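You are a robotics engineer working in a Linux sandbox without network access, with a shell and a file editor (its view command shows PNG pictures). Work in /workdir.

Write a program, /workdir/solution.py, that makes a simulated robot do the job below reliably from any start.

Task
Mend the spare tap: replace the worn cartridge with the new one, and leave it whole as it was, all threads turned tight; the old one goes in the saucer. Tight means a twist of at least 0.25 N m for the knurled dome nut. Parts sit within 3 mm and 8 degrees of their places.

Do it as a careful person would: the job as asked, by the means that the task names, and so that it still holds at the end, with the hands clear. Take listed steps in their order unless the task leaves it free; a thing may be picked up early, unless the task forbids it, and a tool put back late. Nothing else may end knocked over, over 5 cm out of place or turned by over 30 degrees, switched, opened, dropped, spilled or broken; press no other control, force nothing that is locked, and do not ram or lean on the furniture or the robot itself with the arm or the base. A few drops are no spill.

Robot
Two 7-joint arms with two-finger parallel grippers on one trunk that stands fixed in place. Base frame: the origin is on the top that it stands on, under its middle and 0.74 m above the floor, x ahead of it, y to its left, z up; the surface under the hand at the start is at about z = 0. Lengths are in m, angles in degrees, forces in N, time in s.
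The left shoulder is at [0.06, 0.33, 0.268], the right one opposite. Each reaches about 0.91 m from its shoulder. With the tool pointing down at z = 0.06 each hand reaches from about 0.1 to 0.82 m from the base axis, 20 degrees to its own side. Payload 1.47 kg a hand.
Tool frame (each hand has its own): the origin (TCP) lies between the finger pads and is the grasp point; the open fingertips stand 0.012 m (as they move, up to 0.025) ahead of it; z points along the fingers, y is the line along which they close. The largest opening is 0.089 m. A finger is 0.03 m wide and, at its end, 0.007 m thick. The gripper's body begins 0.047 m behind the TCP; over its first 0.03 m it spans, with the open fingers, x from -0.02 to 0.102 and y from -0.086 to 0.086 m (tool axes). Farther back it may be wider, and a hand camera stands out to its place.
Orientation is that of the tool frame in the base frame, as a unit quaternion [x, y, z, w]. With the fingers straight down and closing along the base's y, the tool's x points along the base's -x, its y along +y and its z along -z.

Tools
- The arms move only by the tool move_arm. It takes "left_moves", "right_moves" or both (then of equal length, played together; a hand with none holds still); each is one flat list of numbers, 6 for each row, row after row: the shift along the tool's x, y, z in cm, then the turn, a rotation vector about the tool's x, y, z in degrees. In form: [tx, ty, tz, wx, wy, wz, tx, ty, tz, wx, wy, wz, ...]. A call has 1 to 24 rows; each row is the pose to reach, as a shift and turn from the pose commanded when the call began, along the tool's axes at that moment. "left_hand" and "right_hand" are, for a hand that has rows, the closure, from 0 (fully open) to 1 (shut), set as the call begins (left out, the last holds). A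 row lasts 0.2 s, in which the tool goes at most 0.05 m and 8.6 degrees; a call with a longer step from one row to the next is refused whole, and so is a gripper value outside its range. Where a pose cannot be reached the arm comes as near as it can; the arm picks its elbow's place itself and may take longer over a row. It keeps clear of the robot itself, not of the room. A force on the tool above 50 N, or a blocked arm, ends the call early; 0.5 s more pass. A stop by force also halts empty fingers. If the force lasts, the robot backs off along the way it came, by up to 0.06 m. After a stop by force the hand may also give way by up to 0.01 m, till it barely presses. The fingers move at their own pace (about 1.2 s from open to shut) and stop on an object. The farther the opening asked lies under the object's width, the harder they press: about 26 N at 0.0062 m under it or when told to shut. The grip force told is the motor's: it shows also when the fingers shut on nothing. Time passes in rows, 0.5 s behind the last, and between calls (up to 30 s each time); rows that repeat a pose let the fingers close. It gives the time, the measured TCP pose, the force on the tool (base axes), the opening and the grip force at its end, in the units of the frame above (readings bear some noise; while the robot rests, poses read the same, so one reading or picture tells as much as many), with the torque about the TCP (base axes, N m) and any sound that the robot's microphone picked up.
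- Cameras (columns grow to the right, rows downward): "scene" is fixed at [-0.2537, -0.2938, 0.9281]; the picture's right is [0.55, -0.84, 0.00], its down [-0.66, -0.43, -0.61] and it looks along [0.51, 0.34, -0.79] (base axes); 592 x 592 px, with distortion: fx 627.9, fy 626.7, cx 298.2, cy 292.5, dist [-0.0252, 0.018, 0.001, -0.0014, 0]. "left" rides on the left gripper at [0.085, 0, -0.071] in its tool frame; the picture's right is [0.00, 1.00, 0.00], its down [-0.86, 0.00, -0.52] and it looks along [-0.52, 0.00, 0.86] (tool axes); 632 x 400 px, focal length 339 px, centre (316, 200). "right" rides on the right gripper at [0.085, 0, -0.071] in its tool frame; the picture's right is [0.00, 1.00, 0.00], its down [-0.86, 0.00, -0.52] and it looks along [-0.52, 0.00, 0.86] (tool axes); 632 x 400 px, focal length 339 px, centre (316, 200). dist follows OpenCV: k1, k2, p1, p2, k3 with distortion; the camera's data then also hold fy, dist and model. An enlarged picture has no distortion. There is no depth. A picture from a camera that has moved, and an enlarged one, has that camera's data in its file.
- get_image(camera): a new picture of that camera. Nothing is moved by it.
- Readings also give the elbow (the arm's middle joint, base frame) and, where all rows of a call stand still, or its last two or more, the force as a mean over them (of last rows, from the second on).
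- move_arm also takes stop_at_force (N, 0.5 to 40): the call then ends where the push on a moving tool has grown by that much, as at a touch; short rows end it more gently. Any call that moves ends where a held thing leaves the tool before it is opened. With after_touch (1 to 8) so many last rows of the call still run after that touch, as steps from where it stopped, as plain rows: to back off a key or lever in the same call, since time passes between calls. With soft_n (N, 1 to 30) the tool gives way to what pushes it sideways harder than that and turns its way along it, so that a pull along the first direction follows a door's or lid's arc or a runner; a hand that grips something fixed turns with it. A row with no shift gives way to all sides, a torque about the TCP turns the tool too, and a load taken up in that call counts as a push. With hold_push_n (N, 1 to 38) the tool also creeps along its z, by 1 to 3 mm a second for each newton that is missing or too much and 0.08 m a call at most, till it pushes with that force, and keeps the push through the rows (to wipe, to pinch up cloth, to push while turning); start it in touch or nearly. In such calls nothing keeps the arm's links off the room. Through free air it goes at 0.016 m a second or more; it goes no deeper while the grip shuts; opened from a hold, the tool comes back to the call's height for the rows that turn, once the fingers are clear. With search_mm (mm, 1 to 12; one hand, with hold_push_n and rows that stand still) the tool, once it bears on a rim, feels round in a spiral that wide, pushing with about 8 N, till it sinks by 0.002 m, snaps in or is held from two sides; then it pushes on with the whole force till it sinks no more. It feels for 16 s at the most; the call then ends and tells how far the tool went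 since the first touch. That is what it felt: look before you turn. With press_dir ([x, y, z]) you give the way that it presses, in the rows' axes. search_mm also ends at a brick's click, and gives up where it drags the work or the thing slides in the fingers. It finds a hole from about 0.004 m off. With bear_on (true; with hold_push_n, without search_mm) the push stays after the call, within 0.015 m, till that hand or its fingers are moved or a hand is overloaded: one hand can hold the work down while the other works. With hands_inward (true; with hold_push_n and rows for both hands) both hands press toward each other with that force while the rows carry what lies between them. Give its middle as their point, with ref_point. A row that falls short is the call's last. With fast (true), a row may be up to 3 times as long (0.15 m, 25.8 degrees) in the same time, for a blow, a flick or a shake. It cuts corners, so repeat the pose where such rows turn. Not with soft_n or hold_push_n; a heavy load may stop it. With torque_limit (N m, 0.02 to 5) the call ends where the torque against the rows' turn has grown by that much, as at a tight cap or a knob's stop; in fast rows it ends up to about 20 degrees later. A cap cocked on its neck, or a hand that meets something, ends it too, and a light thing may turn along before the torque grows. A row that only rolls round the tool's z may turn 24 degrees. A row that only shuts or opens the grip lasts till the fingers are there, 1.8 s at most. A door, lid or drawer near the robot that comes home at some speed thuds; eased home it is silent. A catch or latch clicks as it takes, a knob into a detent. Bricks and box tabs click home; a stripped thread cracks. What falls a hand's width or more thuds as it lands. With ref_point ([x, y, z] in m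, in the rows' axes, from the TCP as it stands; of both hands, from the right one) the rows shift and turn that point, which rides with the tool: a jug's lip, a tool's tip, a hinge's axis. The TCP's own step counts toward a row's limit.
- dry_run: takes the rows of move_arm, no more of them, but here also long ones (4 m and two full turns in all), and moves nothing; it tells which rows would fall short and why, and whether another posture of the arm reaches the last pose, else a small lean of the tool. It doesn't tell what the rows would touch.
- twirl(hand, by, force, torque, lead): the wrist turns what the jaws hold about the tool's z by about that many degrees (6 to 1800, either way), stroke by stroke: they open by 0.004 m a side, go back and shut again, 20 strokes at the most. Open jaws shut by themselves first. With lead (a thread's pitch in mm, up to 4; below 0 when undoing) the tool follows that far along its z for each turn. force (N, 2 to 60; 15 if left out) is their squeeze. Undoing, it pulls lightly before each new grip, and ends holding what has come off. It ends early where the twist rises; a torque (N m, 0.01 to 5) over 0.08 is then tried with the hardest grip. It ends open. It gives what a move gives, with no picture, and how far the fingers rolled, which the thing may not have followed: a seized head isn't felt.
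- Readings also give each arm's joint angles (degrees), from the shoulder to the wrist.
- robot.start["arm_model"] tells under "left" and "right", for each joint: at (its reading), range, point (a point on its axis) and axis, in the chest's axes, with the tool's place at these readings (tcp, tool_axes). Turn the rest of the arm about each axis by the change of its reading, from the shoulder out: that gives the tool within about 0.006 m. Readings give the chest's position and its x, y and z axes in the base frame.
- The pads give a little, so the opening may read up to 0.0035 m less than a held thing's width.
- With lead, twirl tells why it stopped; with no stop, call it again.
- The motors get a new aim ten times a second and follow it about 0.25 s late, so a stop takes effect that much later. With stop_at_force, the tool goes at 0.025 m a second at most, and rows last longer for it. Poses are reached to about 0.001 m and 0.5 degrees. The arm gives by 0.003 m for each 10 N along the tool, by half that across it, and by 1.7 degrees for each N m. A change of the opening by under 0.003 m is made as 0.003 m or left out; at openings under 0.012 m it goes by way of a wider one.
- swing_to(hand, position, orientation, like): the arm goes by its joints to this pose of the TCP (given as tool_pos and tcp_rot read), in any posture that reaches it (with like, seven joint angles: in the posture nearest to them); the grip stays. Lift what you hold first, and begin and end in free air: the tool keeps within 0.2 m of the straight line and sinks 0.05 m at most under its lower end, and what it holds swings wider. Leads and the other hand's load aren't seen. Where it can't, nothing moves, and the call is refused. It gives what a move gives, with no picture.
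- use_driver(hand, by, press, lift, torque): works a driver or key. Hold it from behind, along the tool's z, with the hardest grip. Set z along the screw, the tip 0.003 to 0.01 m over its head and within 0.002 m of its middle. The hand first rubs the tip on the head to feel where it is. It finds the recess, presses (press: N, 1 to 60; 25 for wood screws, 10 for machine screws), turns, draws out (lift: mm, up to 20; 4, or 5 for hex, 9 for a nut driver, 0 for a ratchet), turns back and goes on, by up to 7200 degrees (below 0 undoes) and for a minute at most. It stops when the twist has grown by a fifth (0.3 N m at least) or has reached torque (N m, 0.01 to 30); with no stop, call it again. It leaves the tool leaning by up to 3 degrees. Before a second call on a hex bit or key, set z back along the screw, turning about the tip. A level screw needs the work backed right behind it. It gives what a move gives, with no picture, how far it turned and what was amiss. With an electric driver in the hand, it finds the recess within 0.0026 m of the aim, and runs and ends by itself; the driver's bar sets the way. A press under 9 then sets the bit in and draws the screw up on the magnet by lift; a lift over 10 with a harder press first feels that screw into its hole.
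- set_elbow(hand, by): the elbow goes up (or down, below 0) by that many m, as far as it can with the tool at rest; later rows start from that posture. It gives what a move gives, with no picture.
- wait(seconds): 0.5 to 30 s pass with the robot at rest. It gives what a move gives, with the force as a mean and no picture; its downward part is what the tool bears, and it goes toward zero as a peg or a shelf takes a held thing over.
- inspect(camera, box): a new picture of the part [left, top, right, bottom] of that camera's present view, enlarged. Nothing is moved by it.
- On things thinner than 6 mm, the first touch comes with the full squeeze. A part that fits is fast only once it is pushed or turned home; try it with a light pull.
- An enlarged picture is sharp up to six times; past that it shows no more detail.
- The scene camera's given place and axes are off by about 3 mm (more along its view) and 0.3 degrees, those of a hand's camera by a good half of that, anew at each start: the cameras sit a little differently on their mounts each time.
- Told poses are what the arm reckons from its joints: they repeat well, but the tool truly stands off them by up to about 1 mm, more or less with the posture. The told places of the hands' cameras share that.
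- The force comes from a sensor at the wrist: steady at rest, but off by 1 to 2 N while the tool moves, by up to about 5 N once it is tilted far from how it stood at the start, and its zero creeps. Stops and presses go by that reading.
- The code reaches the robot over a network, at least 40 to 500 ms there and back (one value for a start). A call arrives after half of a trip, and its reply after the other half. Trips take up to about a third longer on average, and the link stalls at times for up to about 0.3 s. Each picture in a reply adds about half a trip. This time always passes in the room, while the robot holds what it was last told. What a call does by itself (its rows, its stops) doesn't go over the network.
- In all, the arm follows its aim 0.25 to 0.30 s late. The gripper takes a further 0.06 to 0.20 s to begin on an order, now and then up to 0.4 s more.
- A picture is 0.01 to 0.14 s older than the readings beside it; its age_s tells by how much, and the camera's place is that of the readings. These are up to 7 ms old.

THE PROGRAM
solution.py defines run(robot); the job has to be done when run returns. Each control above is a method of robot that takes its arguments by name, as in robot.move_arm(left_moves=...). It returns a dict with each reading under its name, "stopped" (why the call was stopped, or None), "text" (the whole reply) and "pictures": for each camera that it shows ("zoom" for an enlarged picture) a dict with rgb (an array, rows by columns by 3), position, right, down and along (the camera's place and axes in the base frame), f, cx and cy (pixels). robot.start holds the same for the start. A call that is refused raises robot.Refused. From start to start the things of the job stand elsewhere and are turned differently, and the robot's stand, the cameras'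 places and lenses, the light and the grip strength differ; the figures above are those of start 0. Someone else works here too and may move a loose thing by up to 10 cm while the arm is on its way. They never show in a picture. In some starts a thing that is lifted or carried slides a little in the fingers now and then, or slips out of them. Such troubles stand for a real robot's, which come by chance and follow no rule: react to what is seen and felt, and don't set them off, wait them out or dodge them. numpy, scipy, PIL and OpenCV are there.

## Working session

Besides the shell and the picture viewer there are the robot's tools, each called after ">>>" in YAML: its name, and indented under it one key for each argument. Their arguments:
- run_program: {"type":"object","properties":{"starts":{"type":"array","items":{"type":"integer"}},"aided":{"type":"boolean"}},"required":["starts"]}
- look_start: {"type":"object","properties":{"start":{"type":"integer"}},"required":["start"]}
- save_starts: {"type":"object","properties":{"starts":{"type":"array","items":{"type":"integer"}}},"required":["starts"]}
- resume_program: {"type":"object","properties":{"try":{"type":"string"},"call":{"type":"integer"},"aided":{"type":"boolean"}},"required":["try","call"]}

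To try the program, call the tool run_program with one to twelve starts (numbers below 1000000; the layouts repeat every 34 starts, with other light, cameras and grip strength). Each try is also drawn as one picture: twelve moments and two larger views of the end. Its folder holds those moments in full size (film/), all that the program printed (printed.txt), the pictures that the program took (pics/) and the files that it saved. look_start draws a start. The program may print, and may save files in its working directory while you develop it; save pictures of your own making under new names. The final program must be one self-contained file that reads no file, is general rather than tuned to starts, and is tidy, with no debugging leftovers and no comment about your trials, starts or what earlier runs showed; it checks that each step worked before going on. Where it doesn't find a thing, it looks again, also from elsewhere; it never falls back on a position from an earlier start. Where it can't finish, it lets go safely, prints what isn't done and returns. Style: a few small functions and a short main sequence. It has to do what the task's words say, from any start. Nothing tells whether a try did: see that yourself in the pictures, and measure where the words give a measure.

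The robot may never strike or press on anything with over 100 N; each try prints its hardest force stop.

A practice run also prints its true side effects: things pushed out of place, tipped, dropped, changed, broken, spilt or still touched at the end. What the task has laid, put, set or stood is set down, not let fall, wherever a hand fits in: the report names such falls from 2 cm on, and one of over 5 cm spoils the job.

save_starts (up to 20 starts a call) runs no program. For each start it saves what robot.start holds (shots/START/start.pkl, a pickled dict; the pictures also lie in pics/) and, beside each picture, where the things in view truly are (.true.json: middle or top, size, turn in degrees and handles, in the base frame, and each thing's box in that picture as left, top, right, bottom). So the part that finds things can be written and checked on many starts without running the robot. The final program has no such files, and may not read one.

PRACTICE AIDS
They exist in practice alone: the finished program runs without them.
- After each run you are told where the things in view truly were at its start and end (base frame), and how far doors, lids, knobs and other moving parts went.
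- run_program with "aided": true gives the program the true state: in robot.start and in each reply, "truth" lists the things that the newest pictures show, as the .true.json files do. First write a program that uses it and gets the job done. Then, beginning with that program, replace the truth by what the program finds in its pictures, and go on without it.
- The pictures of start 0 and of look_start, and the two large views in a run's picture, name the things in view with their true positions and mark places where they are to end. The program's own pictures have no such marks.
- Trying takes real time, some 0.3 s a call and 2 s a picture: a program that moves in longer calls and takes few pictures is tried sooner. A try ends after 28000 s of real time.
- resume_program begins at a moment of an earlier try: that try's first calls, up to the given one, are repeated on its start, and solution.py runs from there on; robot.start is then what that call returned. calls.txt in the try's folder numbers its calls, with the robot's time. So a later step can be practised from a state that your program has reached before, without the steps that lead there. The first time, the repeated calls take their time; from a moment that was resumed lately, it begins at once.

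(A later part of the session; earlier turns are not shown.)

```bash
cd /workdir/dev; cat arm.py
```

```text
# ---------------------------------------------------------------- the arms

class Arm:
    """One arm: finds clear postures and ways, and runs them."""

    def __init__(self, bench, side):
        self.bench, self.side = bench, side
        self.chain = Chain(bench.state["arm_model"][side], np.array(bench.state["chest position"]))
        self.aim = self.pose  # the pose last commanded
        self.holds, self.grip, self.width = None, None, None  # the part in the jaws, the tool's pose on it, its width there
        self.rough = False  # whether that is a makeshift grip
        self.at_tap = None  # the posture in which the tap was measured

    def __getitem__(self, reading):
        return np.array(self.bench.state[f"{self.side}_{reading}"])

    @property
    def pose(self):
        return frame(self["tool_pos"], Rot.from_quat(self["tcp_rot"]).as_matrix())

    @property
    def q(self):
        return np.radians(self["joint angles"])

    def hand(self, opening=None):
        """Balls of the gripper and of what it holds."""
        balls = hand_balls(self["opening"] if opening is None else opening)
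        return np.vstack([balls, carried(inv(self.grip), PARTS[self.holds].balls)]) if self.holds else balls

    def bulk(self):
        centres, radii, _ = self.chain.outline(self.q[None], self.hand())
        return np.vstack([np.c_[centres[0], radii], self.chain.column])

    def room(self, q, hand, over=None, alone=False):
        """Least gaps (2, n) to the robot itself and to the bench, leaving out what is to be gripped at the point `over`."""
        centres, radii, link = self.chain.outline(q, hand)
        near, far, free = link <= 1, link >= 4, link >= 2
        own = norm(centres[:, near, None] - centres[:, None, far], axis=3) - radii[near, None] - radii[far]
        rest = np.vstack([MAST] + [arm.chain.column if alone else arm.bulk() for arm in self.bench.arms if arm is not self])
        robot = [own.min((1, 2)), gaps(centres, radii, rest), gaps(centres[:, free], radii[free], self.chain.column)]
        return np.array([np.min(robot, 0), self.bench.room(centres[:, free], radii[free], over)])

    def postures(self, goals, opening, rise=RISE, seeds=20, like=None, alone=False):
        """For each goal pose, the best hover posture from which the hand can come down on it, and its cost."""
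        goals = np.repeat(goals, seeds, 0)
        q = np.radians(RANDOM.uniform([-20, -60, -70, 90, -40, 30, -170], [20, 30, 70, 165, 40, 110, 170], (len(goals), 7)))
        dx, dy, _ = ((goals @ up(-0.25))[:, :3, 3] - self.chain.point[1]).T
        q[:, 0] += np.arctan2(dy, dx) * self.chain.axis[0, 2] - q[:, 2]
        q[::4, :6] = (self.q if like is None else like)[:6]
        low, good = self.chain.solve(goals, q)
        middle = self.chain.solve(goals @ up(-rise / 2), low, 10)[0]
        high, reached = self.chain.solve(goals @ up(-rise), middle, 10)
        gap = np.min([self.room(q, hand_balls(opening), goals[0, :3, 3] if rise else None, alone) for q in (low, middle, high)], 0)
        slack = self.chain.slack(np.array([low, high])).min(0)
        elbow = self.chain.frames(low)[:, 2, 2] @ np.r_[self.chain.point[3], 1]
        cost = ((np.maximum(0, 0.04 - gap) / 0.012) ** 2).sum(0) + np.maximum(0, 2 - slack / 10) ** 2 + 8 * (0.57 - elbow)
        cost += norm(high - low, axis=1) + 0.2 * norm(high - self.q, axis=1) + 30 * (1 + goals[:, 2, 2]) + abs(high[:, [2, 4]]).sum(1)
        if like is not None:
            cost += norm((high - like)[:, :6], axis=1)
        good &= reached & (gap.min(0) > 0.002) & (slack > 3) & (high[:, 5] > 0) & (abs(high[:, [2, 4]]) < 1.7).all(1)
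        cost[~good] = np.inf
        best = cost.reshape(-1, seeds).argmin(1) + np.arange(0, len(goals), seeds)
        return high[best], cost[best]

    def route(self, goal):
        """Postures on a clear way through the air to the goal posture."""
        hand, ends = self.hand(), np.array([self.q, goal])
        lean = min(0.65, -self.chain.poses(ends)[:, 2, 2].max() - 0.15) if self.holds else -0.35

        def margins(q):
            """The gaps to the robot, to the bench, and to the height below which something may have been put."""
            rows = self.chain.poses(q)[:, 2]
            return np.vstack([self.room(q, hand), (rows[:, :3] @ hand[:, :3].T + rows[:, 3:] - hand[:, 3]).min(1) + 0.035 - CARRY])

        def clear(q):
            need = np.minimum(0.03, (at_ends + 0.02 * cdist(q, ends)).min(-1))
            return (margins(q) > need).all(0) & (-self.chain.poses(q)[:, 2, 2] > lean)

        at_ends = margins(ends)[:, None] - 0.003
        above = [self.chain.solve(up(height) @ self.chain.poses(ends), ends, 15)[0] for height in (0.05, 0.1, 0.16, 0.24, 0.32)]
        count = 500 if self.holds else 150
        between = ends[0] + RANDOM.uniform(-0.2, 1.2, (count, 2)).clip(0, 1).repeat([6, 1], 1) * (ends[1] - ends[0])
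        poses = self.chain.poses(between)
        poses[:, :2, 3] += RANDOM.normal(0, 0.07, (count, 2))
        poses[:, 2, 3] = 0.09 + RANDOM.exponential(0.07 if self.holds else 0.25, count)
        nodes = np.vstack([*above, self.chain.solve(poses, between + RANDOM.normal(0, 0.1, (count, 7)), 12)[0]])
        nodes = np.vstack([ends, nodes[clear(nodes) & (self.chain.slack(nodes) > 3)]])
        weighted, track = nodes * (1, 1.5, 1, 1, 0.7, 0.7, 0.4), self.chain.poses(nodes)[:, :3, 3]
        cost, tried = cdist(weighted, weighted) + 4 * cdist(track, track) + 0.3, set()
        if self.holds:
            cost *= track[:, 2, None] + track[:, 2]  # a part is carried low
        for _ in range(1000):
            before, way = dijkstra(cost, indices=1, return_predecessors=True)[1], [0]
            while before[way[-1]] >= 0:
                way.append(before[way[-1]])
            if way == [0]:
                break
            for a, b in set(zip(way, way[1:])) - tried:
                if not clear(np.linspace(nodes[a], nodes[b], 3 + int(abs(nodes[a] - nodes[b]).max() / 0.04))).all():
                    cost[a, b] = cost[b, a] = np.inf
                    break
                tried.add((a, b))
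            else:
                return nodes[way[1:]]
        raise Blocked(f"the {self.side} arm finds no clear way")

    def swing(self, q, pose=None):
        """Go to the posture by the joints, in legs short enough to be taken as planned, and gently with a part."""
        line = self.chain.poses(np.linspace(self.q, q, 11))
        track = line[:, :3, 3]
        if (norm(track - np.linspace(track[0], track[-1], 11), axis=1).max() > 0.12
                or track[:, 2].min() < track[[0, -1], 2].min() - 0.03 or self.holds and norm(track[-1] - track[0]) > 0.09):
            self.swing((self.q + q) / 2)
            return self.swing(q, pose)
        pose = line[-1] if pose is None else pose
        reply = self.bench.call("swing_to", hand=self.side, position=pose[:3, 3].tolist(), like=np.degrees(q).tolist(),
                                orientation=Rot.from_matrix(pose[:3, :3]).as_quat().tolist())
        self.aim = self.pose if reply["stopped"] else pose
        if reply["stopped"]:
            raise Trouble(f"the {self.side} arm was stopped on its way")

    def travel(self, q, pose=None):
        for via in self.route(q)[:-1]:
            self.swing(via)
        self.swing(q, pose)

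    def approach(self, goals, opening, above=None, rise=RISE):
        """Hover at whichever of the goal poses is best to reach (`above` it, or back by `rise`), and return its number."""
        like = self.at_tap if goals[0][2, 3] > 0.11 and rise else None
        for seeds in (20, 80):
            hovers, costs = self.postures(goals, opening, rise, seeds, like)
            for k in np.argsort(costs)[:min(3, np.isfinite(costs).sum())]:
                pose = goals[k] @ up(-rise) if above is None else above @ goals[k]
                with suppress(Blocked):
                    self.travel(self.chain.solve(pose, hovers[[k]])[0][0], pose)
                    if self.reaches(goals[k]):
                        return k
        raise Blocked(f"the {self.side} arm cannot get there")

    def reaches(self, goal):
        shift, spin = step_between(self.aim, goal)
        return "short" not in self.bench.call("dry_run", **{f"{self.side}_moves": np.r_[100 * shift, spin].tolist()})["text"]

    def rows(self, rows, **options):
        reply = self.bench.call("move_arm", **{f"{self.side}_moves": np.ravel(rows).tolist()}, **options)
        last = frame(np.array(rows[-1][:3]) / 100, Rot.from_rotvec(rows[-1][3:], degrees=True).as_matrix())
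        self.aim = self.pose if reply["stopped"] or "hold_push_n" in options else self.aim @ last
        return reply

    def move(self, goal, step=0.02, **options):
        """Go straight to the pose, `step` a row."""
        while True:
            shift, spin = step_between(self.aim, goal)
            count = int(np.ceil(max(norm(shift) / step, norm(spin) / 8, 1)))
            reply = self.rows([np.r_[100 * shift, spin] * k / count for k in range(1, min(count, 24) + 1)], **options)
            if count <= 24 or reply["stopped"]:
                return reply

    def settle(self, goal):
        """Go to the pose in free air, and take up what error is left."""
        self.move(goal)
        if norm(self.pose[:3, 3] - goal[:3, 3]) > 0.0008:
            self.aim = self.pose
            self.move(goal)

    def roll(self, degrees, sink=0.0, step=24, **options):
        count = int(np.ceil(abs(degrees) / step)) or 1
        return self.rows([[0, 0, 100 * sink * k / count, 0, 0, degrees * k / count] for k in range(1, count + 1)], **options)

    def jaws(self, opening):
        self.rows([[0.0] * 6], **{f"{self.side}_hand": float(np.clip(1 - opening / WIDE, 0, 1))})

    def rolled(self, q, degrees):
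        """The posture with the hand rolled about its z by the last joint alone."""
        return q + np.multiply.outer(np.radians(degrees), np.eye(7)[6]) * np.sign(self.chain.axis[6] @ self.chain.tool[:3, 2])

    def free_roll(self, opening):
        """The ends of a clear roll of up to 240 degrees about the wrist's middle, from where the hand stands."""
        turns = np.arange(-350, 351, 5)
        q = self.rolled(self.q, turns)
        gap = self.room(q, hand_balls(opening), self.pose[:3, 3])
        barred = (gap < np.minimum(0.015, gap[:, turns == 0] - 0.002)).any(0) | (abs(q[:, 6]) > np.radians(165))
        low, high = turns[barred & (turns < 0)].max() + 5, turns[barred & (turns > 0)].min() - 5
        half = min(120, (high - low) / 2)
        middle = np.clip(turns[abs(q[:, 6]).argmin()], low + half, high - half)
        return middle - half, middle + half
```

```bash
cd /workdir/dev; cat job.py
```

```text
# ---------------------------------------------------------------- handling

def on_tap(place):
    return place[2, 3] > 0.085


def headroom(name, place):
    """How high above its place a part is carried in and out."""
    return PARTS[name].draw + 0.02 if on_tap(place) else CARRY


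def effort(arm, grips, width, places):
    """For each grip, the cost of the best posture at one of the places."""
    goals = [place @ grip for grip in grips for place in places]
    return arm.postures(goals, width + PLAY, seeds=12, alone=True)[1].reshape(len(grips), -1).min(1)


def lowest(pose, balls):
    return (apply(pose, balls[:, :3])[:, 2] - balls[:, 3]).min()


def ways_down(name, grip, width):
    """Attitudes in which a part so held can be set down and comes to rest, and their cost; the most upright come first."""
    part, hand, ways = PARTS[name], hand_balls(width), []
    for lean in range(-35, 80, 5):
        pose = part.set_on(np.zeros(3), DOWN @ turn("y", lean) @ inv(grip))
        tilt = tilt_of(pose)
        rest = 90 * round(tilt / 90)
        steady = tilt < 0.5 * np.degrees(np.arctan2(width / 2, part.middle)) + 5 or abs(tilt - rest) < 12
        if steady and lowest(pose @ grip, hand) > -0.004 and (name != "handle" or abs(pose[2, 0]) < 0.3):
            ways.append((rest + abs(tilt - rest) + 0.007 * lean ** 2, pose))
    return sorted(ways, key=lambda way: way[0])


def rough_grips(name, place):
    """Grips across a part's round body, however it lies, with the jaws closing about level."""
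    part, grips = PARTS[name], []
    width, *heights = part.body
    axis, hand = np.linspace((0, 0, heights[0]), (0, 0, heights[1]), 11), carried(up(0.003), hand_balls(width + PLAY))
    floor = min(part.foot(place)[2], 0.126)

    def purchase(grip):
        """How much of the body lies between the pads."""
        x, _, z = apply(inv(grip), axis).T
        clear = lowest(place @ grip, hand) > floor + 0.002 and gaps(apply(inv(grip), part.edges[None, :, 0]), 0, hand)[0] > 0.001
        return clear * ((abs(x) < 0.013) & (z < 0.019)).mean() - 0.5 * abs(x.mean()) - 0.5 * abs(z.mean() - 0.012)

    level = np.degrees(np.arctan2(place[2, 1], place[2, 0])) if tilt_of(place) > 15 else 0
    for hold in spun(frame(axis[5]) @ turn("z", level), 90 if name == "handle" else 45):
        if abs((place @ hold)[2, 1]) < 0.2:
            down = np.degrees(np.arctan2(*-(place @ hold)[2, [0, 2]]))
            for lean in range(-30, 70, 15):
                grip = max((hold @ turn("y", down + lean) @ frame((side, 0, -depth))
                            for depth in np.arange(0.01, 0.03, 0.003) for side in np.arange(-0.016, 0.017, 0.004)), key=purchase)
                grips += [grip] * bool(purchase(grip) > 0.3)
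    return grips


def grip_costs(arm, name, rough, targets=None):
    """The grips on the part, their width, and what each costs here and at one of the targets, or in standing the part up."""
    part, place = PARTS[name], arm.bench.places[name]
    grips, width = (rough_grips(name, place), part.body[0]) if rough else (part.grips, part.width)
    if not grips:
        raise Blocked(f"there is no grip on the {name}")
    arm.bench.wanted = name
    costs = effort(arm, grips, width, [place])
    if targets:
        costs += np.minimum(effort(arm, grips, width, targets), 50)
    elif rough:
        costs += [0.3 * min([200] + [cost for cost, _ in ways_down(name, grip, width)]) for grip in grips]
    return grips, width, costs + rough * RANDOM.uniform(0, 3, len(grips))


def take_hold(arm, name, rough=False, targets=None):
    """Hover over the part, see where it is now, and shut the jaws on it."""
    bench = arm.bench
    for _ in range(5):
        place = planned = bench.places[name]
        grips, width, costs = grip_costs(arm, name, rough, targets)
        grips = [grip for grip, cost in zip(grips, costs) if cost <= costs.min() + 1.5]
        arm.jaws(width + PLAY)
        grip = grips[arm.approach([place @ grip for grip in grips], width + PLAY)]
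        if not on_tap(place):
            place = measure(bench, arm.side, bench.picture(arm.side), name, place)
            if place is None:
                raise bench.lose(name)
        shift, spin = step_between(planned, place)
        there = norm(shift) < 0.012 and norm(spin) < 15
        bench.places[name] = place = planned if there and tilt_of(planned) > 1 else place
        if there:
            break
    else:
        raise Trouble(f"the {name} was never found twice in one place")
    goal = place @ grip
    arm.move(goal @ up(-0.05), stop_at_force=12 if rough else None)
    if arm.move(goal, stop_at_force=8)["stopped"] and norm(arm.pose[:3, 3] - goal[:3, 3]) > 0.005 * rough:
        raise bench.lose(name)
    arm.jaws(0)
    arm.holds, arm.grip, arm.width, arm.rough = name, inv(bench.places.pop(name)) @ arm.pose, width, rough
    check_hold(arm)


def release(arm):
    """Note that the part has left the hand, about where the hand is; its name."""
    name, arm.holds = arm.holds, None
    arm.bench.places[name] = arm.pose @ inv(arm.grip)
    return name


def check_hold(arm):
    if abs(arm["opening"] - arm.width) > 0.0045:
        raise arm.bench.lose(release(arm))


def lift(arm):
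    """Draw the part up, straight and slowly, till it is free."""
    name, place = arm.holds, arm.pose @ inv(arm.grip)
    stopped = arm.move(up(headroom(name, place)) @ arm.pose, step=0.005, stop_at_force=20)["stopped"]
    check_hold(arm)
    if stopped:
        arm.move(place @ arm.grip, stop_at_force=20)
        let_go(arm, place)
        arm.bench.lose(name)
        raise Trouble(f"the {name} does not come up")


def carry_over(arm, places):
    """Bring the held part over one of the places, and return that one."""
    try:
        return places[arm.approach([place @ arm.grip for place in places], arm.width + PLAY, up(headroom(arm.holds, places[0])))]
    finally:
        check_hold(arm)


def feel_down(arm, place, start):
    """Lower the held part toward the place till it touches; how far above the place it then is."""
    goal = place @ arm.grip
    arm.settle(up(headroom(arm.holds, place)) @ goal)
    touched = (arm.move(up(start) @ goal, stop_at_force=6)["stopped"]
               or arm.move(up(-0.008) @ goal, step=0.0015, stop_at_force=3)["stopped"])
    check_hold(arm)
    return arm.pose[2, 3] - goal[2, 3] if touched else -np.inf


def let_go(arm, place):
    arm.bench.places[release(arm)] = place
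    arm.jaws(arm.width + PLAY)
    arm.move(arm.pose @ up(-RISE))


def set_down(arm, place):
    """Lower the part that hovers over the place, and let go if it meets the surface there."""
    if not -0.02 < feel_down(arm, place, 0.008) < 0.025:
        arm.move(up(CARRY) @ place @ arm.grip)
        return False
    let_go(arm, place)
    return True


def put_aside(arm):
    """Set the held part on a free spot of the bench, as upright as the grip allows."""
    bench, name = arm.bench, arm.holds
    spots = list(islice(bench.free_spots(bench.arms if bench.tries else [arm]), 12))
    for _, attitude in ways_down(name, arm.grip, arm.width):
        choices = [([frame(spot) @ turn("z", yaw) @ attitude for yaw in range(0, 360, 30)], merit) for spot, merit in spots]
        costs = [effort(arm, [arm.grip], arm.width, places)[0] - 40 * merit for places, merit in choices]
        for k in np.argsort(costs)[:min(3, np.isfinite(costs).sum())]:
            with suppress(Blocked):
                if set_down(arm, carry_over(arm, choices[k][0])):
                    bench.places[name] = standing(*bench.places[name][:2, 3], 0, yaw_of(bench.places[name]))
                    return bench.lose(name) if arm.rough else None
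    raise Trouble(f"there is no free spot for the {name}")


def move_aside(bench, name):
    """Take the part, however it lies and with whichever arm, to a free spot."""
    arm = best_arm(bench, lambda arm: grip_costs(arm, name, True)[2].min())
    take_hold(arm, name, rough=True)
    lift(arm)
    put_aside(arm)
    search(bench, name)


def stand_up(bench, name):
    """Stand a part that has fallen over, or into the saucer, on a free spot."""
    for _ in range(5):
        place = bench.places[name]
        if tilt_of(place) < 1 and not bench.in_saucer(PARTS[name].foot(place), 0.02):
            return
        move_aside(bench, name)
    raise Trouble(f"the {name} cannot be stood up")


def fetch(bench, name, targets=None):
    """Take the part up by its proper grip, first moving it if it stands awkwardly; the arm that holds it."""
    for _ in range(3):
        stand_up(bench, name)
        with suppress(Blocked):
            arm = best_arm(bench, lambda arm: grip_costs(arm, name, False, targets)[2].min() * (name != "nut"))
            take_hold(arm, name, targets=targets)
            lift(arm)
            return arm
        move_aside(bench, name)
    raise Trouble(f"the {name} cannot be taken")


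def insert(arm, within):
    """Lower the held part into its seat and let go; where it catches on the mouth, feel round for the way in."""
    seat = carry_over(arm, [seat_of(arm.bench, arm.holds)])
    height = feel_down(arm, seat, PARTS[arm.holds].draw + 0.012)
    if height > within:
        arm.rows([[0.0] * 6] * 3, hold_push_n=10, search_mm=4, press_dir=(-arm.pose[2, :3]).tolist())
        height = arm.pose[2, 3] - (seat @ arm.grip)[2, 3]
    if not -0.004 < height < within:
        lift(arm)
        raise Trouble(f"the {arm.holds} does not go in")
    let_go(arm, seat)


def press_on(arm, top, force):
    """Press with shut fingers on what stands on the tap; how far above `top` they met it, and whether it snapped."""
    goal = standing(*arm.bench.places["tap"][:2, 3], top + 0.025, yaw_of(arm.aim)) @ DOWN
    arm.jaws(0)
    arm.move(up(0.03) @ goal)
    arm.move(up(-0.004) @ goal, step=0.002, stop_at_force=4)
    met = arm.pose[2, 3] - goal[2, 3]
    reply = arm.rows([[0.0] * 6] * 8, hold_push_n=force)
    arm.move(up(0.06) @ goal)
    return met, "snap" in reply["text"]


def feel_axis(arm):
    """Jaws that are shut on the nut draw the tool onto the tap's axis, along the line on which they close."""
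    tap, across = arm.bench.places["tap"], arm.pose[:2, 1]
    tap[:2, 3] += 0.5 * across * (across @ (arm.pose[:2, 3] - tap[:2, 3]))


def wind_back(arm, way, height):
    """Open, roll back, and shut on the nut again at that height; how far the hand can then roll that way."""
    opening = arm.width + 0.014
    arm.jaws(opening)
    low, high = arm.free_roll(opening)
    arm.roll(high if way < 0 else low)
    arm.settle(standing(*arm.bench.places["tap"][:2, 3], height, yaw_of(arm.aim)) @ DOWN)
    arm.jaws(0)
    check_hold(arm)
    feel_axis(arm)
    return way * (high - low)


def comes_off(arm):
    """Try the nut with a light pull."""
    start, before = arm.aim, arm["wrist_force"][2]
    arm.move(up(0.004) @ start, step=0.002)
    if arm["wrist_force"][2] > before - 5:
        return True
    arm.move(start)
    return False


def unscrew(arm, turns):
    """Undo the gripped nut by at least so many turns and till it comes off, and lift it."""
    height, done = arm.aim[2, 3], 0
    while done < turns or not comes_off(arm):
        if done > 8:
            raise Trouble("the nut does not come undone")
        stroke = wind_back(arm, -1, height + PITCH * done)
        arm.roll(stroke, sink=PITCH * stroke / 360)
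        feel_axis(arm)
        done -= stroke / 360
    lift(arm)


def screw_down(arm, height):
    """Turn the gripped nut down till it resists; the number of turns."""
    done = 0
    while done < 8:
        stroke = wind_back(arm, 1, height + PITCH * max(0, 3 - done))
        before = arm.q[6]
        stopped = arm.roll(stroke, hold_push_n=4, torque_limit=0.2)["stopped"]
        done += abs(arm.q[6] - before) / (2 * np.pi)
        if stopped:
            return done
    raise Trouble("the nut does not take on the thread")


# ---------------------------------------------------------------- the steps

def find_the_things(bench):
    bench.places.clear()
    survey(bench)

    def cost(arm):
        nut, new = (grip_costs(arm, name, False)[2].min() for name in ("nut", "new cartridge"))
        return 2 * nut + min(new, 15) + min(effort(arm, CARTRIDGE.grips, 0.01, spun(bench.places["saucer"], 90)).min(), 6)

    bench.main = None
    bench.main = best_arm(bench, cost)
    calibrate(bench.main)


def take_off_the_handle(bench):
    stand_up(bench, "handle")
    if on_tap(bench.places["handle"]):
        put_aside(fetch(bench, "handle"))


def take_off_the_nut(bench):
    stand_up(bench, "nut")
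    if on_tap(bench.places["nut"]):
        arm = best_arm(bench, lambda arm: 0)
        take_hold(arm, "nut")
        unscrew(arm, 2.5 * (bench.tries == 0))
        put_aside(arm)


def put_the_worn_cartridge_in_the_saucer(bench):
    name = "worn cartridge"
    if bench.tries > 3 and bench.in_saucer(CARTRIDGE.foot(bench.places[name]), -0.01):
        return
    arm = fetch(bench, name, spun(bench.places["saucer"]))
    for _ in range(4):
        planned = bench.places["saucer"]
        place = carry_over(arm, spun(up(0.004) @ planned))
        seen = measure(bench, arm.side, bench.picture(arm.side), "saucer", planned)
        if seen is None:
            raise bench.lose("saucer")
        bench.places["saucer"] = seen
        if norm(seen[:2, 3] - planned[:2, 3]) < 0.012 and set_down(arm, place):
            return
    raise Trouble("the worn cartridge could not be set in the saucer")


def fit_the_new_cartridge(bench):
    name = "new cartridge"
    if not bench.tries:
        bench.lose(name)
        search(bench, name)
    arm = fetch(bench, name, [seat_of(bench, name)])
    insert(arm, 0.009)
    met = press_on(arm, 0.162, 8)[0]
    note('   top', met)
    if not -0.0035 < met < 0.002:
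        raise bench.lose(name)


def screw_the_nut_on_tight(bench):
    seat = seat_of(bench, "nut")
    if norm(bench.places["nut"][:3, 3] - seat[:3, 3]) < 0.007:
        arm = best_arm(bench, lambda arm: 0)
        take_hold(arm, "nut")
        unscrew(arm, 0)
    else:
        arm = fetch(bench, "nut")
    seat = carry_over(arm, spun(seat))
    if not 0 < feel_down(arm, seat, 0.035) < 0.016:
        raise Trouble("the nut does not sit on the thread")
    turns = screw_down(arm, (seat @ arm.grip)[2, 3])
    note('   turns', turns)
    if turns < 2.2:
        unscrew(arm, turns)
        raise Trouble("the nut stuck early")
    for _ in range(10):
        if arm["torque"][2] > 0.36:
            return let_go(arm, seat)
        arm.roll(2.5, step=1)
    raise Trouble("the nut does not come tight")


def press_the_handle_on(bench):
    arm = fetch(bench, "handle", [seat_of(bench, "handle")])
    insert(arm, 0.011)
    top = press_on(arm, 0.171, 26)
    note('   top', top)
    if not top[1] and not press_on(arm, 0.171, 34)[1]:
        raise bench.lose("handle")


def clear_hands(bench):
    """Leave both hands empty and in free air."""
    for arm in bench.arms:
        if arm.holds:
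            if arm.pose[2, 3] < 0.17:
                lift(arm)
            put_aside(arm)
        elif arm.pose[2, 3] < 0.22:
            arm.jaws(max(arm["opening"] + 0.012, 0.03))
            arm.move(arm.pose @ up(-0.06), stop_at_force=15)


def attempt(step, bench):
    """Do the step; after any trouble clear the hands, find what is lost, and try again."""
    for bench.tries in range(12):
        try:
            if bench.tries:
                clear_hands(bench)
            for name in list(bench.lost):
                search(bench, name)
            step(bench)
            return True
        except Trouble as trouble:
            print(f"{step.__name__}: {trouble}")
    return False


def run(robot):
    bench = Bench(robot)
    steps = [find_the_things, take_off_the_handle, take_off_the_nut, put_the_worn_cartridge_in_the_saucer,
             fit_the_new_cartridge, screw_the_nut_on_tight, press_the_handle_on]
    while steps and attempt(steps[0], bench):
        steps.pop(0)
    with suppress(Trouble):
        clear_hands(bench)
    print("Not done: " + ", ".join(step.__name__.replace("_", " ") for step in steps) if steps else "The tap is mended.")
```

```bash
cd /workdir/dev; cat see.py bench.py
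```

```text
# ---------------------------------------------------------------- seeing

class Picture:
    """A picture with its camera, and its colours as logs of their ratio to the bench top's."""

    def __init__(self, data, mount, bare=None, wood=None):
        self.told = frame(data["position"], np.c_[data["right"], data["down"], data["along"]])
        self.pose = self.told @ mount
        self.lens = np.array([[data["f"], 0, data["cx"]], [0, data.get("fy", data["f"]), data["cy"]], [0, 0, 1]])
        rgb = cv2.GaussianBlur(np.asarray(data["rgb"], np.float32), (0, 0), 0.9)
        if "dist" in data:
            rgb = cv2.undistort(rgb, self.lens, np.array(data["dist"]))
        self.size = np.array(rgb.shape[1::-1])
        self.wood = wood
        if bare is not None:
            colours = self.sample(rgb, bare)
            colours = colours[colours[:, 2] < 0.88 * colours[:, 0]]
            self.wood = np.median(colours, 0) if len(colours) > 30 or wood is None else wood
        r, g, b = np.log((rgb + 3) / (self.wood + 3)).transpose(2, 0, 1)
        red, blue, light = r - g, b - g, (r + g + b) / 3
        warm, violet = (blue - red < 0.15) & (light > -1), blue + 0.5 * red
        self.masks = {"red": red > 0.3, "dark": (light < -0.45) & (blue - red > 0.12) | (light < -1.1),
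                      "blue": (violet > 0.38) & (red < -0.05), "teal": (violet < 0.38) & (blue > 0.3) & (red < -0.22)}
        self.masks.update(pale=~np.any(list(self.masks.values()), 0), warm=warm, wood=warm & (abs(red + 0.5 * blue) < 0.065))
        self.redness, self.slopes = r - b, np.gradient(np.log(rgb + 6), axis=(0, 1))

    def project(self, points, pose=None):
        local = apply(inv(self.pose if pose is None else pose), points) @ self.lens.T
        return local[..., :2] / np.maximum(local[..., 2:], 1e-3)

    def onto(self, pixel, height):
        """Where the pixel's ray meets the level plane at that height."""
        ray = self.pose[:3, :3] @ inv(self.lens) @ np.r_[pixel, 1]
        return self.pose[:3, 3] + ray * (height - self.pose[2, 3]) / min(ray[2], -1e-3)

    def scale(self, point):
        """Pixels to the metre there."""
        return self.lens[0, 0] / max(apply(inv(self.pose), point)[2], 0.05)

    def sample(self, image, points):
        """The image's values at the points; zero for those out of view."""
        pixels = self.project(points).round().astype(int).clip(-1, self.size) + 1
        return np.pad(image, [(1, 1), (1, 1), (0, 0)][:image.ndim])[pixels[..., 1], pixels[..., 0]]

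    def shows(self, points):
        return (abs(self.project(points) - self.size / 2) < self.size / 2 - 1).all(-1)

    def blobs(self, mask):
        """The pixels (column, row) of each patch of the mask."""
        patches = ndimage.value_indices(ndimage.label(mask)[0], ignore_value=0).values()
        return [np.c_[columns, rows] for rows, columns in patches if len(rows) > 8]

    def edge_map(self, blur, point):
        """For each pixel a vector: its length (up to 1) tells how clearly an edge runs there, half its angle which way."""
        dy, dx = self.slopes
        terms = np.dstack([(dy * dy - dx * dx).sum(2), (-2 * dx * dy).sum(2), (dx * dx + dy * dy).sum(2)])
        terms = cv2.GaussianBlur(terms, (0, 0), np.clip(blur * self.scale(point), 0.8, 12))
        return terms[..., :2] / (terms[..., 2:] + 4 * np.median(terms[..., 2]) + 1e-6)


def visible(edges, pose, eye):
    """The pieces of a shape's creases and outline that face the eye."""
    facing = np.einsum("nkj,nj->kn", edges[:, 2:], apply(inv(pose), eye) - edges[:, 0]) > 0
    return edges[(facing[0] != facing[1]) | facing[0] & (np.einsum("nj,nj->n", edges[:, 2], edges[:, 3]) < 0.7)]


def agreement(maps, part, pose, moves):
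    """How well the part's edges fit the views' edge maps, from -1 to 1, after each small move (shift, turn about its middle)."""
    scores, length, middle = 0, 0, apply(pose, (0, 0, part.middle))
    for view, edge_map in maps:
        edges = visible(part.edges, pose, view.pose[:3, 3])
        points = apply(pose, edges[:, 0])
        run = (view.project(points + edges[:, 1] @ pose[:3, :3].T) - view.project(points)) @ (1, 1j) / view.scale(middle)
        wanted = abs(run) * np.exp(2j * np.angle(run))
        axes = np.eye(3)[:, None] + 0 * points
        terms = np.vstack([[points - view.pose[:3, 3]], axes, np.cross(axes, points - middle)]) @ view.pose[:3, :3] @ view.lens.T
        u, v, w = np.insert(moves, 0, 1, 1).astype(np.float32) @ terms.transpose(2, 0, 1).astype(np.float32, order="C")
        seen = cv2.remap(edge_map, u / w, v / w, cv2.INTER_LINEAR)
        scores += seen.reshape(len(moves), -1) @ wanted.astype(np.complex64).view(np.float32)
        length += abs(run).sum()
    return scores / length


def refine(maps, part, pose, spread):
    """Improve the pose by trying small moves and narrowing in on the best ones."""
    spread = np.diag(spread)
    for _ in range(12):
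        moves = RANDOM.normal(size=(200, 6)) @ spread
        best = moves[np.argsort(-agreement(maps, part, pose, moves))[:20]]
        move, middle = best.mean(0), apply(pose, (0, 0, part.middle))
        pose = frame(middle + move[:3], Rot.from_rotvec(move[3:]).as_matrix()) @ frame(-middle) @ pose
        spread = np.linalg.qr(np.vstack([0.7 * spread, 0.17 * (best - 0.6 * move)]), "r")
    return pose


def rating(maps, part, pose):
    """About 1 for a good match: the agreement of the edges, lowered where the colour within them is wrong."""
    inside = apply(pose, 0.7 * part.edges[:, 0] + (0, 0, 0.3 * part.middle))
    right = np.concatenate([view.sample(view.masks[part.colour], inside[view.shows(inside)]) for view, _ in maps])
    return agreement(maps, part, pose, np.zeros((1, 6)))[0] / part.clarity * min(1, 2.5 * right.sum() / (len(right) + 1))


def locate(views, name, points, attitudes, level=True):
    """Ratings and poses, best first, of the part set on one of the points in one of the attitudes; `level` keeps its tilt."""
    part, found, picks = PARTS[name], [], []
    reach = 0.7 * np.median(norm(part.edges[:, 0, :2], axis=1))
    coloured = [view.sample(ndimage.distance_transform_edt(~view.masks[part.colour]) < reach * view.scale(points.mean(0)),
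                            points + (0, 0, part.middle)) for view in views]
    points = points[np.any(coloured, 0)]
    if not len(points):
        return [(0, None)]
    rough, fine = ([(view, view.edge_map(blur, points.mean(0))) for view in views] for blur in (0.0013, 0.0004))
    tiles = np.unique((points[:, :2] - points[:, :2].min(0)) // 0.1, axis=0, return_inverse=True)[1].ravel()
    for tile in (points[tiles == k] for k in range(tiles.max() + 1)):
        moves = np.c_[tile - tile.mean(0), 0 * tile]
        for attitude in attitudes:
            pose = part.set_on(tile.mean(0), attitude)
            scores = agreement(rough, part, pose, moves)
            found.append((scores.max(), frame(moves[scores.argmax(), :3]) @ pose))
    for _, pose in sorted(found, key=lambda pair: -pair[0]):
        if len(picks) < 8 and all(pose[:3, 2] @ other[:3, 2] < 0.85 or norm(pose[:3, 3] - other[:3, 3]) > 0.015 for other in picks):
            picks.append(pose)
    spread = np.array([0.002, 0.002, 0, 0, 0, 0.06] if level else [0.002, 0.002, 0.003, 0.15, 0.15, 0.06])
    picks = [refine(fine, part, refine(rough, part, pose, spread), spread / 3) for pose in picks]
    return sorted(((rating(fine, part, pose), pose) for pose in picks), key=lambda pair: -pair[0])


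def patch(point, half, heights=(0,)):
    """Points in a square round the point, raised by each of the heights."""
    steps = np.arange(-half, half + 0.001, 0.003 if half < 0.1 else 0.004)
    return point + np.stack(np.meshgrid(steps, steps, heights), -1).reshape(-1, 3)


def find_dots(view, height):
    """The handle's pose by its red and blue dots, which lie at that height, and their pixels."""
    span = int(0.006 * view.scale(view.onto(view.size / 2, height))) | 1
    disc, dots = cv2.getStructuringElement(cv2.MORPH_ELLIPSE, (span, span)), []
    for sign in (1, -1):
        peaks = cv2.morphologyEx(sign * view.redness, cv2.MORPH_TOPHAT, disc)
        dots.append([])
        for pixels in view.blobs(peaks > 0.2):
            weights = peaks[pixels[:, 1], pixels[:, 0]]
            pixels = pixels[weights > 0.5 * np.percentile(weights, 90)]
            point = view.onto(pixels.mean(0), height)
            if 0.0022 < 4 * np.sqrt(np.linalg.eigvalsh(np.cov(pixels.T, bias=True))[1]) / view.scale(point) < 0.0052:
                dots[-1].append((weights.mean(), pixels.mean(0), point))
    pairs = [(min(red[0], blue[0]), red, blue) for red in dots[0] for blue in dots[1]
             if abs(norm(red[2] - blue[2]) - 2 * DOTS[0, 1]) < 0.0012]
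    if not pairs:
        return None, None
    _, red, blue = max(pairs, key=lambda pair: pair[0])
    (x, y, _), (dx, dy, _) = (red[2] + blue[2]) / 2, red[2] - blue[2]
    return standing(x, y, height - DOTS[0, 2], np.degrees(np.arctan2(-dx, dy))), np.array([red[1], blue[1]])


def find_lug(views, pose):
    """The pose of an upright cartridge turned so that its x points along the lug, if a view shows that."""
    yaws, found = np.arange(-180, 180, 2), []
    ring = apply(pose, LUG[0] * np.c_[np.cos(np.radians(yaws)), np.sin(np.radians(yaws)), 0 * yaws] + (0, 0, LUG[1]))
    for view in views:
        scale = view.scale(pose[:3, 3])
        for pixels in view.blobs(view.masks["red"]):
            off, area = norm(view.project(ring) - pixels.mean(0), axis=1) / scale, len(pixels) / scale ** 2
            if off.min() < 0.004 and 3e-6 < area < 1e-4:
                found.append((area, yaws[off.argmin()]))
    return pose @ turn("z", max(found)[1]) if found else None


# ---------------------------------------------------------------- the bench

CELL = 0.01
CELLS = np.stack(np.meshgrid(np.arange(-0.3, 0.7, CELL), np.arange(-0.7, 0.8, CELL), [0.0], indexing="ij"), -1)[:, :, 0]
AREA = patch(np.array([0.2, 0.05, 0]), 0.55)
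AREA = AREA[abs(AREA[:, 0] - 0.2) < 0.3]  # where the things of the job may stand


def at_cells(grid, points):
    """The map's values under the points."""
    index = np.rint((points[..., :2] - CELLS[0, 0, :2]) / CELL).astype(int).clip(0, np.array(grid.shape) - 1)
    return grid[index[..., 0], index[..., 1]]


def distance_to(cells):
    return ndimage.distance_transform_edt(~cells) * CELL


class Bench:
    """The link to the robot, and what is known of the things round it."""

    def __init__(self, robot):
        self.robot, self.state = robot, dict(robot.start)
        self.arms = [Arm(self, side) for side in ("right", "left")]
        self.tries = 0  # how often the present step has failed
        self.main = None  # the arm that works at the tap
        self.places = {}  # the pose of each part that is not in a hand
        self.lost = {}  # for each part that has to be looked for, the point where it was last
        self.wanted = None  # the part that a hand is reaching for
        self.mounts = {camera: np.eye(4) for camera in ("scene", "left", "right")}  # corrections to the cameras' poses
        self.woods = {}  # the bench top's colour in each camera
        self.bare = np.zeros(CELLS.shape[:2], bool)  # where the top was seen bare
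        self.low = self.bare.copy()  # where the top or the floor was seen
        self.open = np.zeros(CELLS.shape[:2])  # distance to anything that may be tall

    def call(self, control, **arguments):
        try:
            reply = getattr(self.robot, control)(**arguments)
        except self.robot.Refused as refusal:
            raise Blocked(f"{control} was refused: {refusal}")
        self.state.update(reply)
        return reply

    def picture(self, camera):
        data = self.call("get_image", camera=camera)["pictures"][camera]
        ahead = (abs(CELLS[..., 0] - 0.17) < 0.12) & (abs(CELLS[..., 1]) < 0.3)
        view = Picture(data, self.mounts[camera], CELLS[self.bare | ahead], self.woods.get(camera))
        self.woods[camera] = view.wood
        return view

    def map_from(self, view):
        for seen, colour in ((self.bare, "wood"), (self.low, "warm")):
            seen |= view.sample(ndimage.binary_opening(view.masks[colour], np.ones((5, 5))), CELLS)
        self.chart()

    def zoom(self, camera, view, point, radius):
        """An enlarged picture of the surroundings of a point in the camera's present view."""
        half = np.clip(radius * view.scale(point), 33, view.size.min() / 2 - 1)
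        middle = np.clip(view.project(point), half, view.size - half - 1)
        box = np.r_[middle - half, middle + half].round().astype(int).tolist()
        return Picture(self.call("inspect", camera=camera, box=box)["pictures"]["zoom"], self.mounts[camera], wood=view.wood)

    def lose(self, name):
        self.lost[name] = PARTS[name].foot(self.places.pop(name))
        return Trouble(f"the {name} is not where it should be")

    def things(self, without=None):
        balls = [carried(place, PARTS[name].balls) for name, place in self.places.items() if name != without]
        return np.vstack([(9, 9, 9, 0), *balls])

    def beside(self, balls):
        """How far each cell of the map lies from the balls, seen from above."""
        return (cdist(CELLS[..., :2].reshape(-1, 2), balls[:, :2]) - balls[:, 3]).min(1).reshape(self.bare.shape)

    def chart(self):
        """Whatever hides a wide patch of the top, and is not known, may be tall."""
        known = self.beside(np.vstack([self.things(), MAST[MAST[:, 2] < 0.12]] + [arm.chain.column for arm in self.arms])) < 0.04
        self.open = distance_to(ndimage.binary_opening(~(self.low | known), np.ones((5, 5))))

    def room(self, centres, radii, over=None):
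        """Least gap from each set of balls to the bench and what stands on it."""
        things, x, z = self.things(), centres[..., 0], centres[..., 2]
        tall = [at_cells(self.open, centres), at_cells(self.open, centres - z[..., None] * (SLANT, 0, 0)), z - TALL]
        free = [np.max(tall, 0), x + 0.26, 0.58 - x, z]
        if over is not None:
            free[-1] = z + (radii < 0.02)
            things = self.things(self.wanted)
            things = things[(norm(things[:, :2] - over[:2], axis=1) > 0.035) | (over[2] < 0.11)]
        return np.minimum((np.min(free, 0) - radii).min(1), gaps(centres, radii, things))

    def in_saucer(self, points, margin=0.0):
        return "saucer" in self.places and norm((points - self.places["saucer"][:3, 3])[..., :2], axis=-1) < 0.06 + margin

    def floor(self, points):
        """The height of the bench top, the tap's bracket or the saucer under the points."""
        on_bracket = (abs(apply(inv(self.places["tap"]), points)[..., :2]) < (0.07, 0.044)).all(-1)
        return 0.045 * on_bracket + 0.004 * self.in_saucer(points)

    def resting(self, points):
        """Those of the points, set on the floor, where a part may have come to rest."""
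        points = np.c_[points[:, :2], self.floor(points)]
        free = gaps(points[:, None] + (0, 0, 0.02), 0, self.things()) > 0
        return points[free & (at_cells(distance_to(self.low), points) < 0.06)]

    def free_spots(self, arms):
        """Points of the bare top with room round them that the arms reach with ease, and their merit, best first."""
        edge = distance_to(ndimage.binary_opening(~self.bare, np.ones((2, 2))))
        clear = np.minimum(self.beside(np.vstack([self.things(), MAST])), self.open)
        merit = np.minimum(edge, 0.08) + np.minimum(clear, 0.12) - 0.2 * norm(CELLS - self.places["tap"][:3, 3], axis=2)
        merit += 0.3 * np.minimum(CELLS[..., 0], 0.15)
        for arm in arms:
            merit -= 0.5 * np.maximum(0, abs(norm(CELLS - arm.chain.column[0, :3], axis=2) - 0.37) - 0.1)
        merit[(edge < 0.04) | (clear < 0.06)] = -9
        while merit.max() > -9:
            spot = CELLS[np.unravel_index(merit.argmax(), merit.shape)]
            yield spot, merit.max()
            merit[norm(CELLS - spot, axis=2) < 0.04] = -9
```

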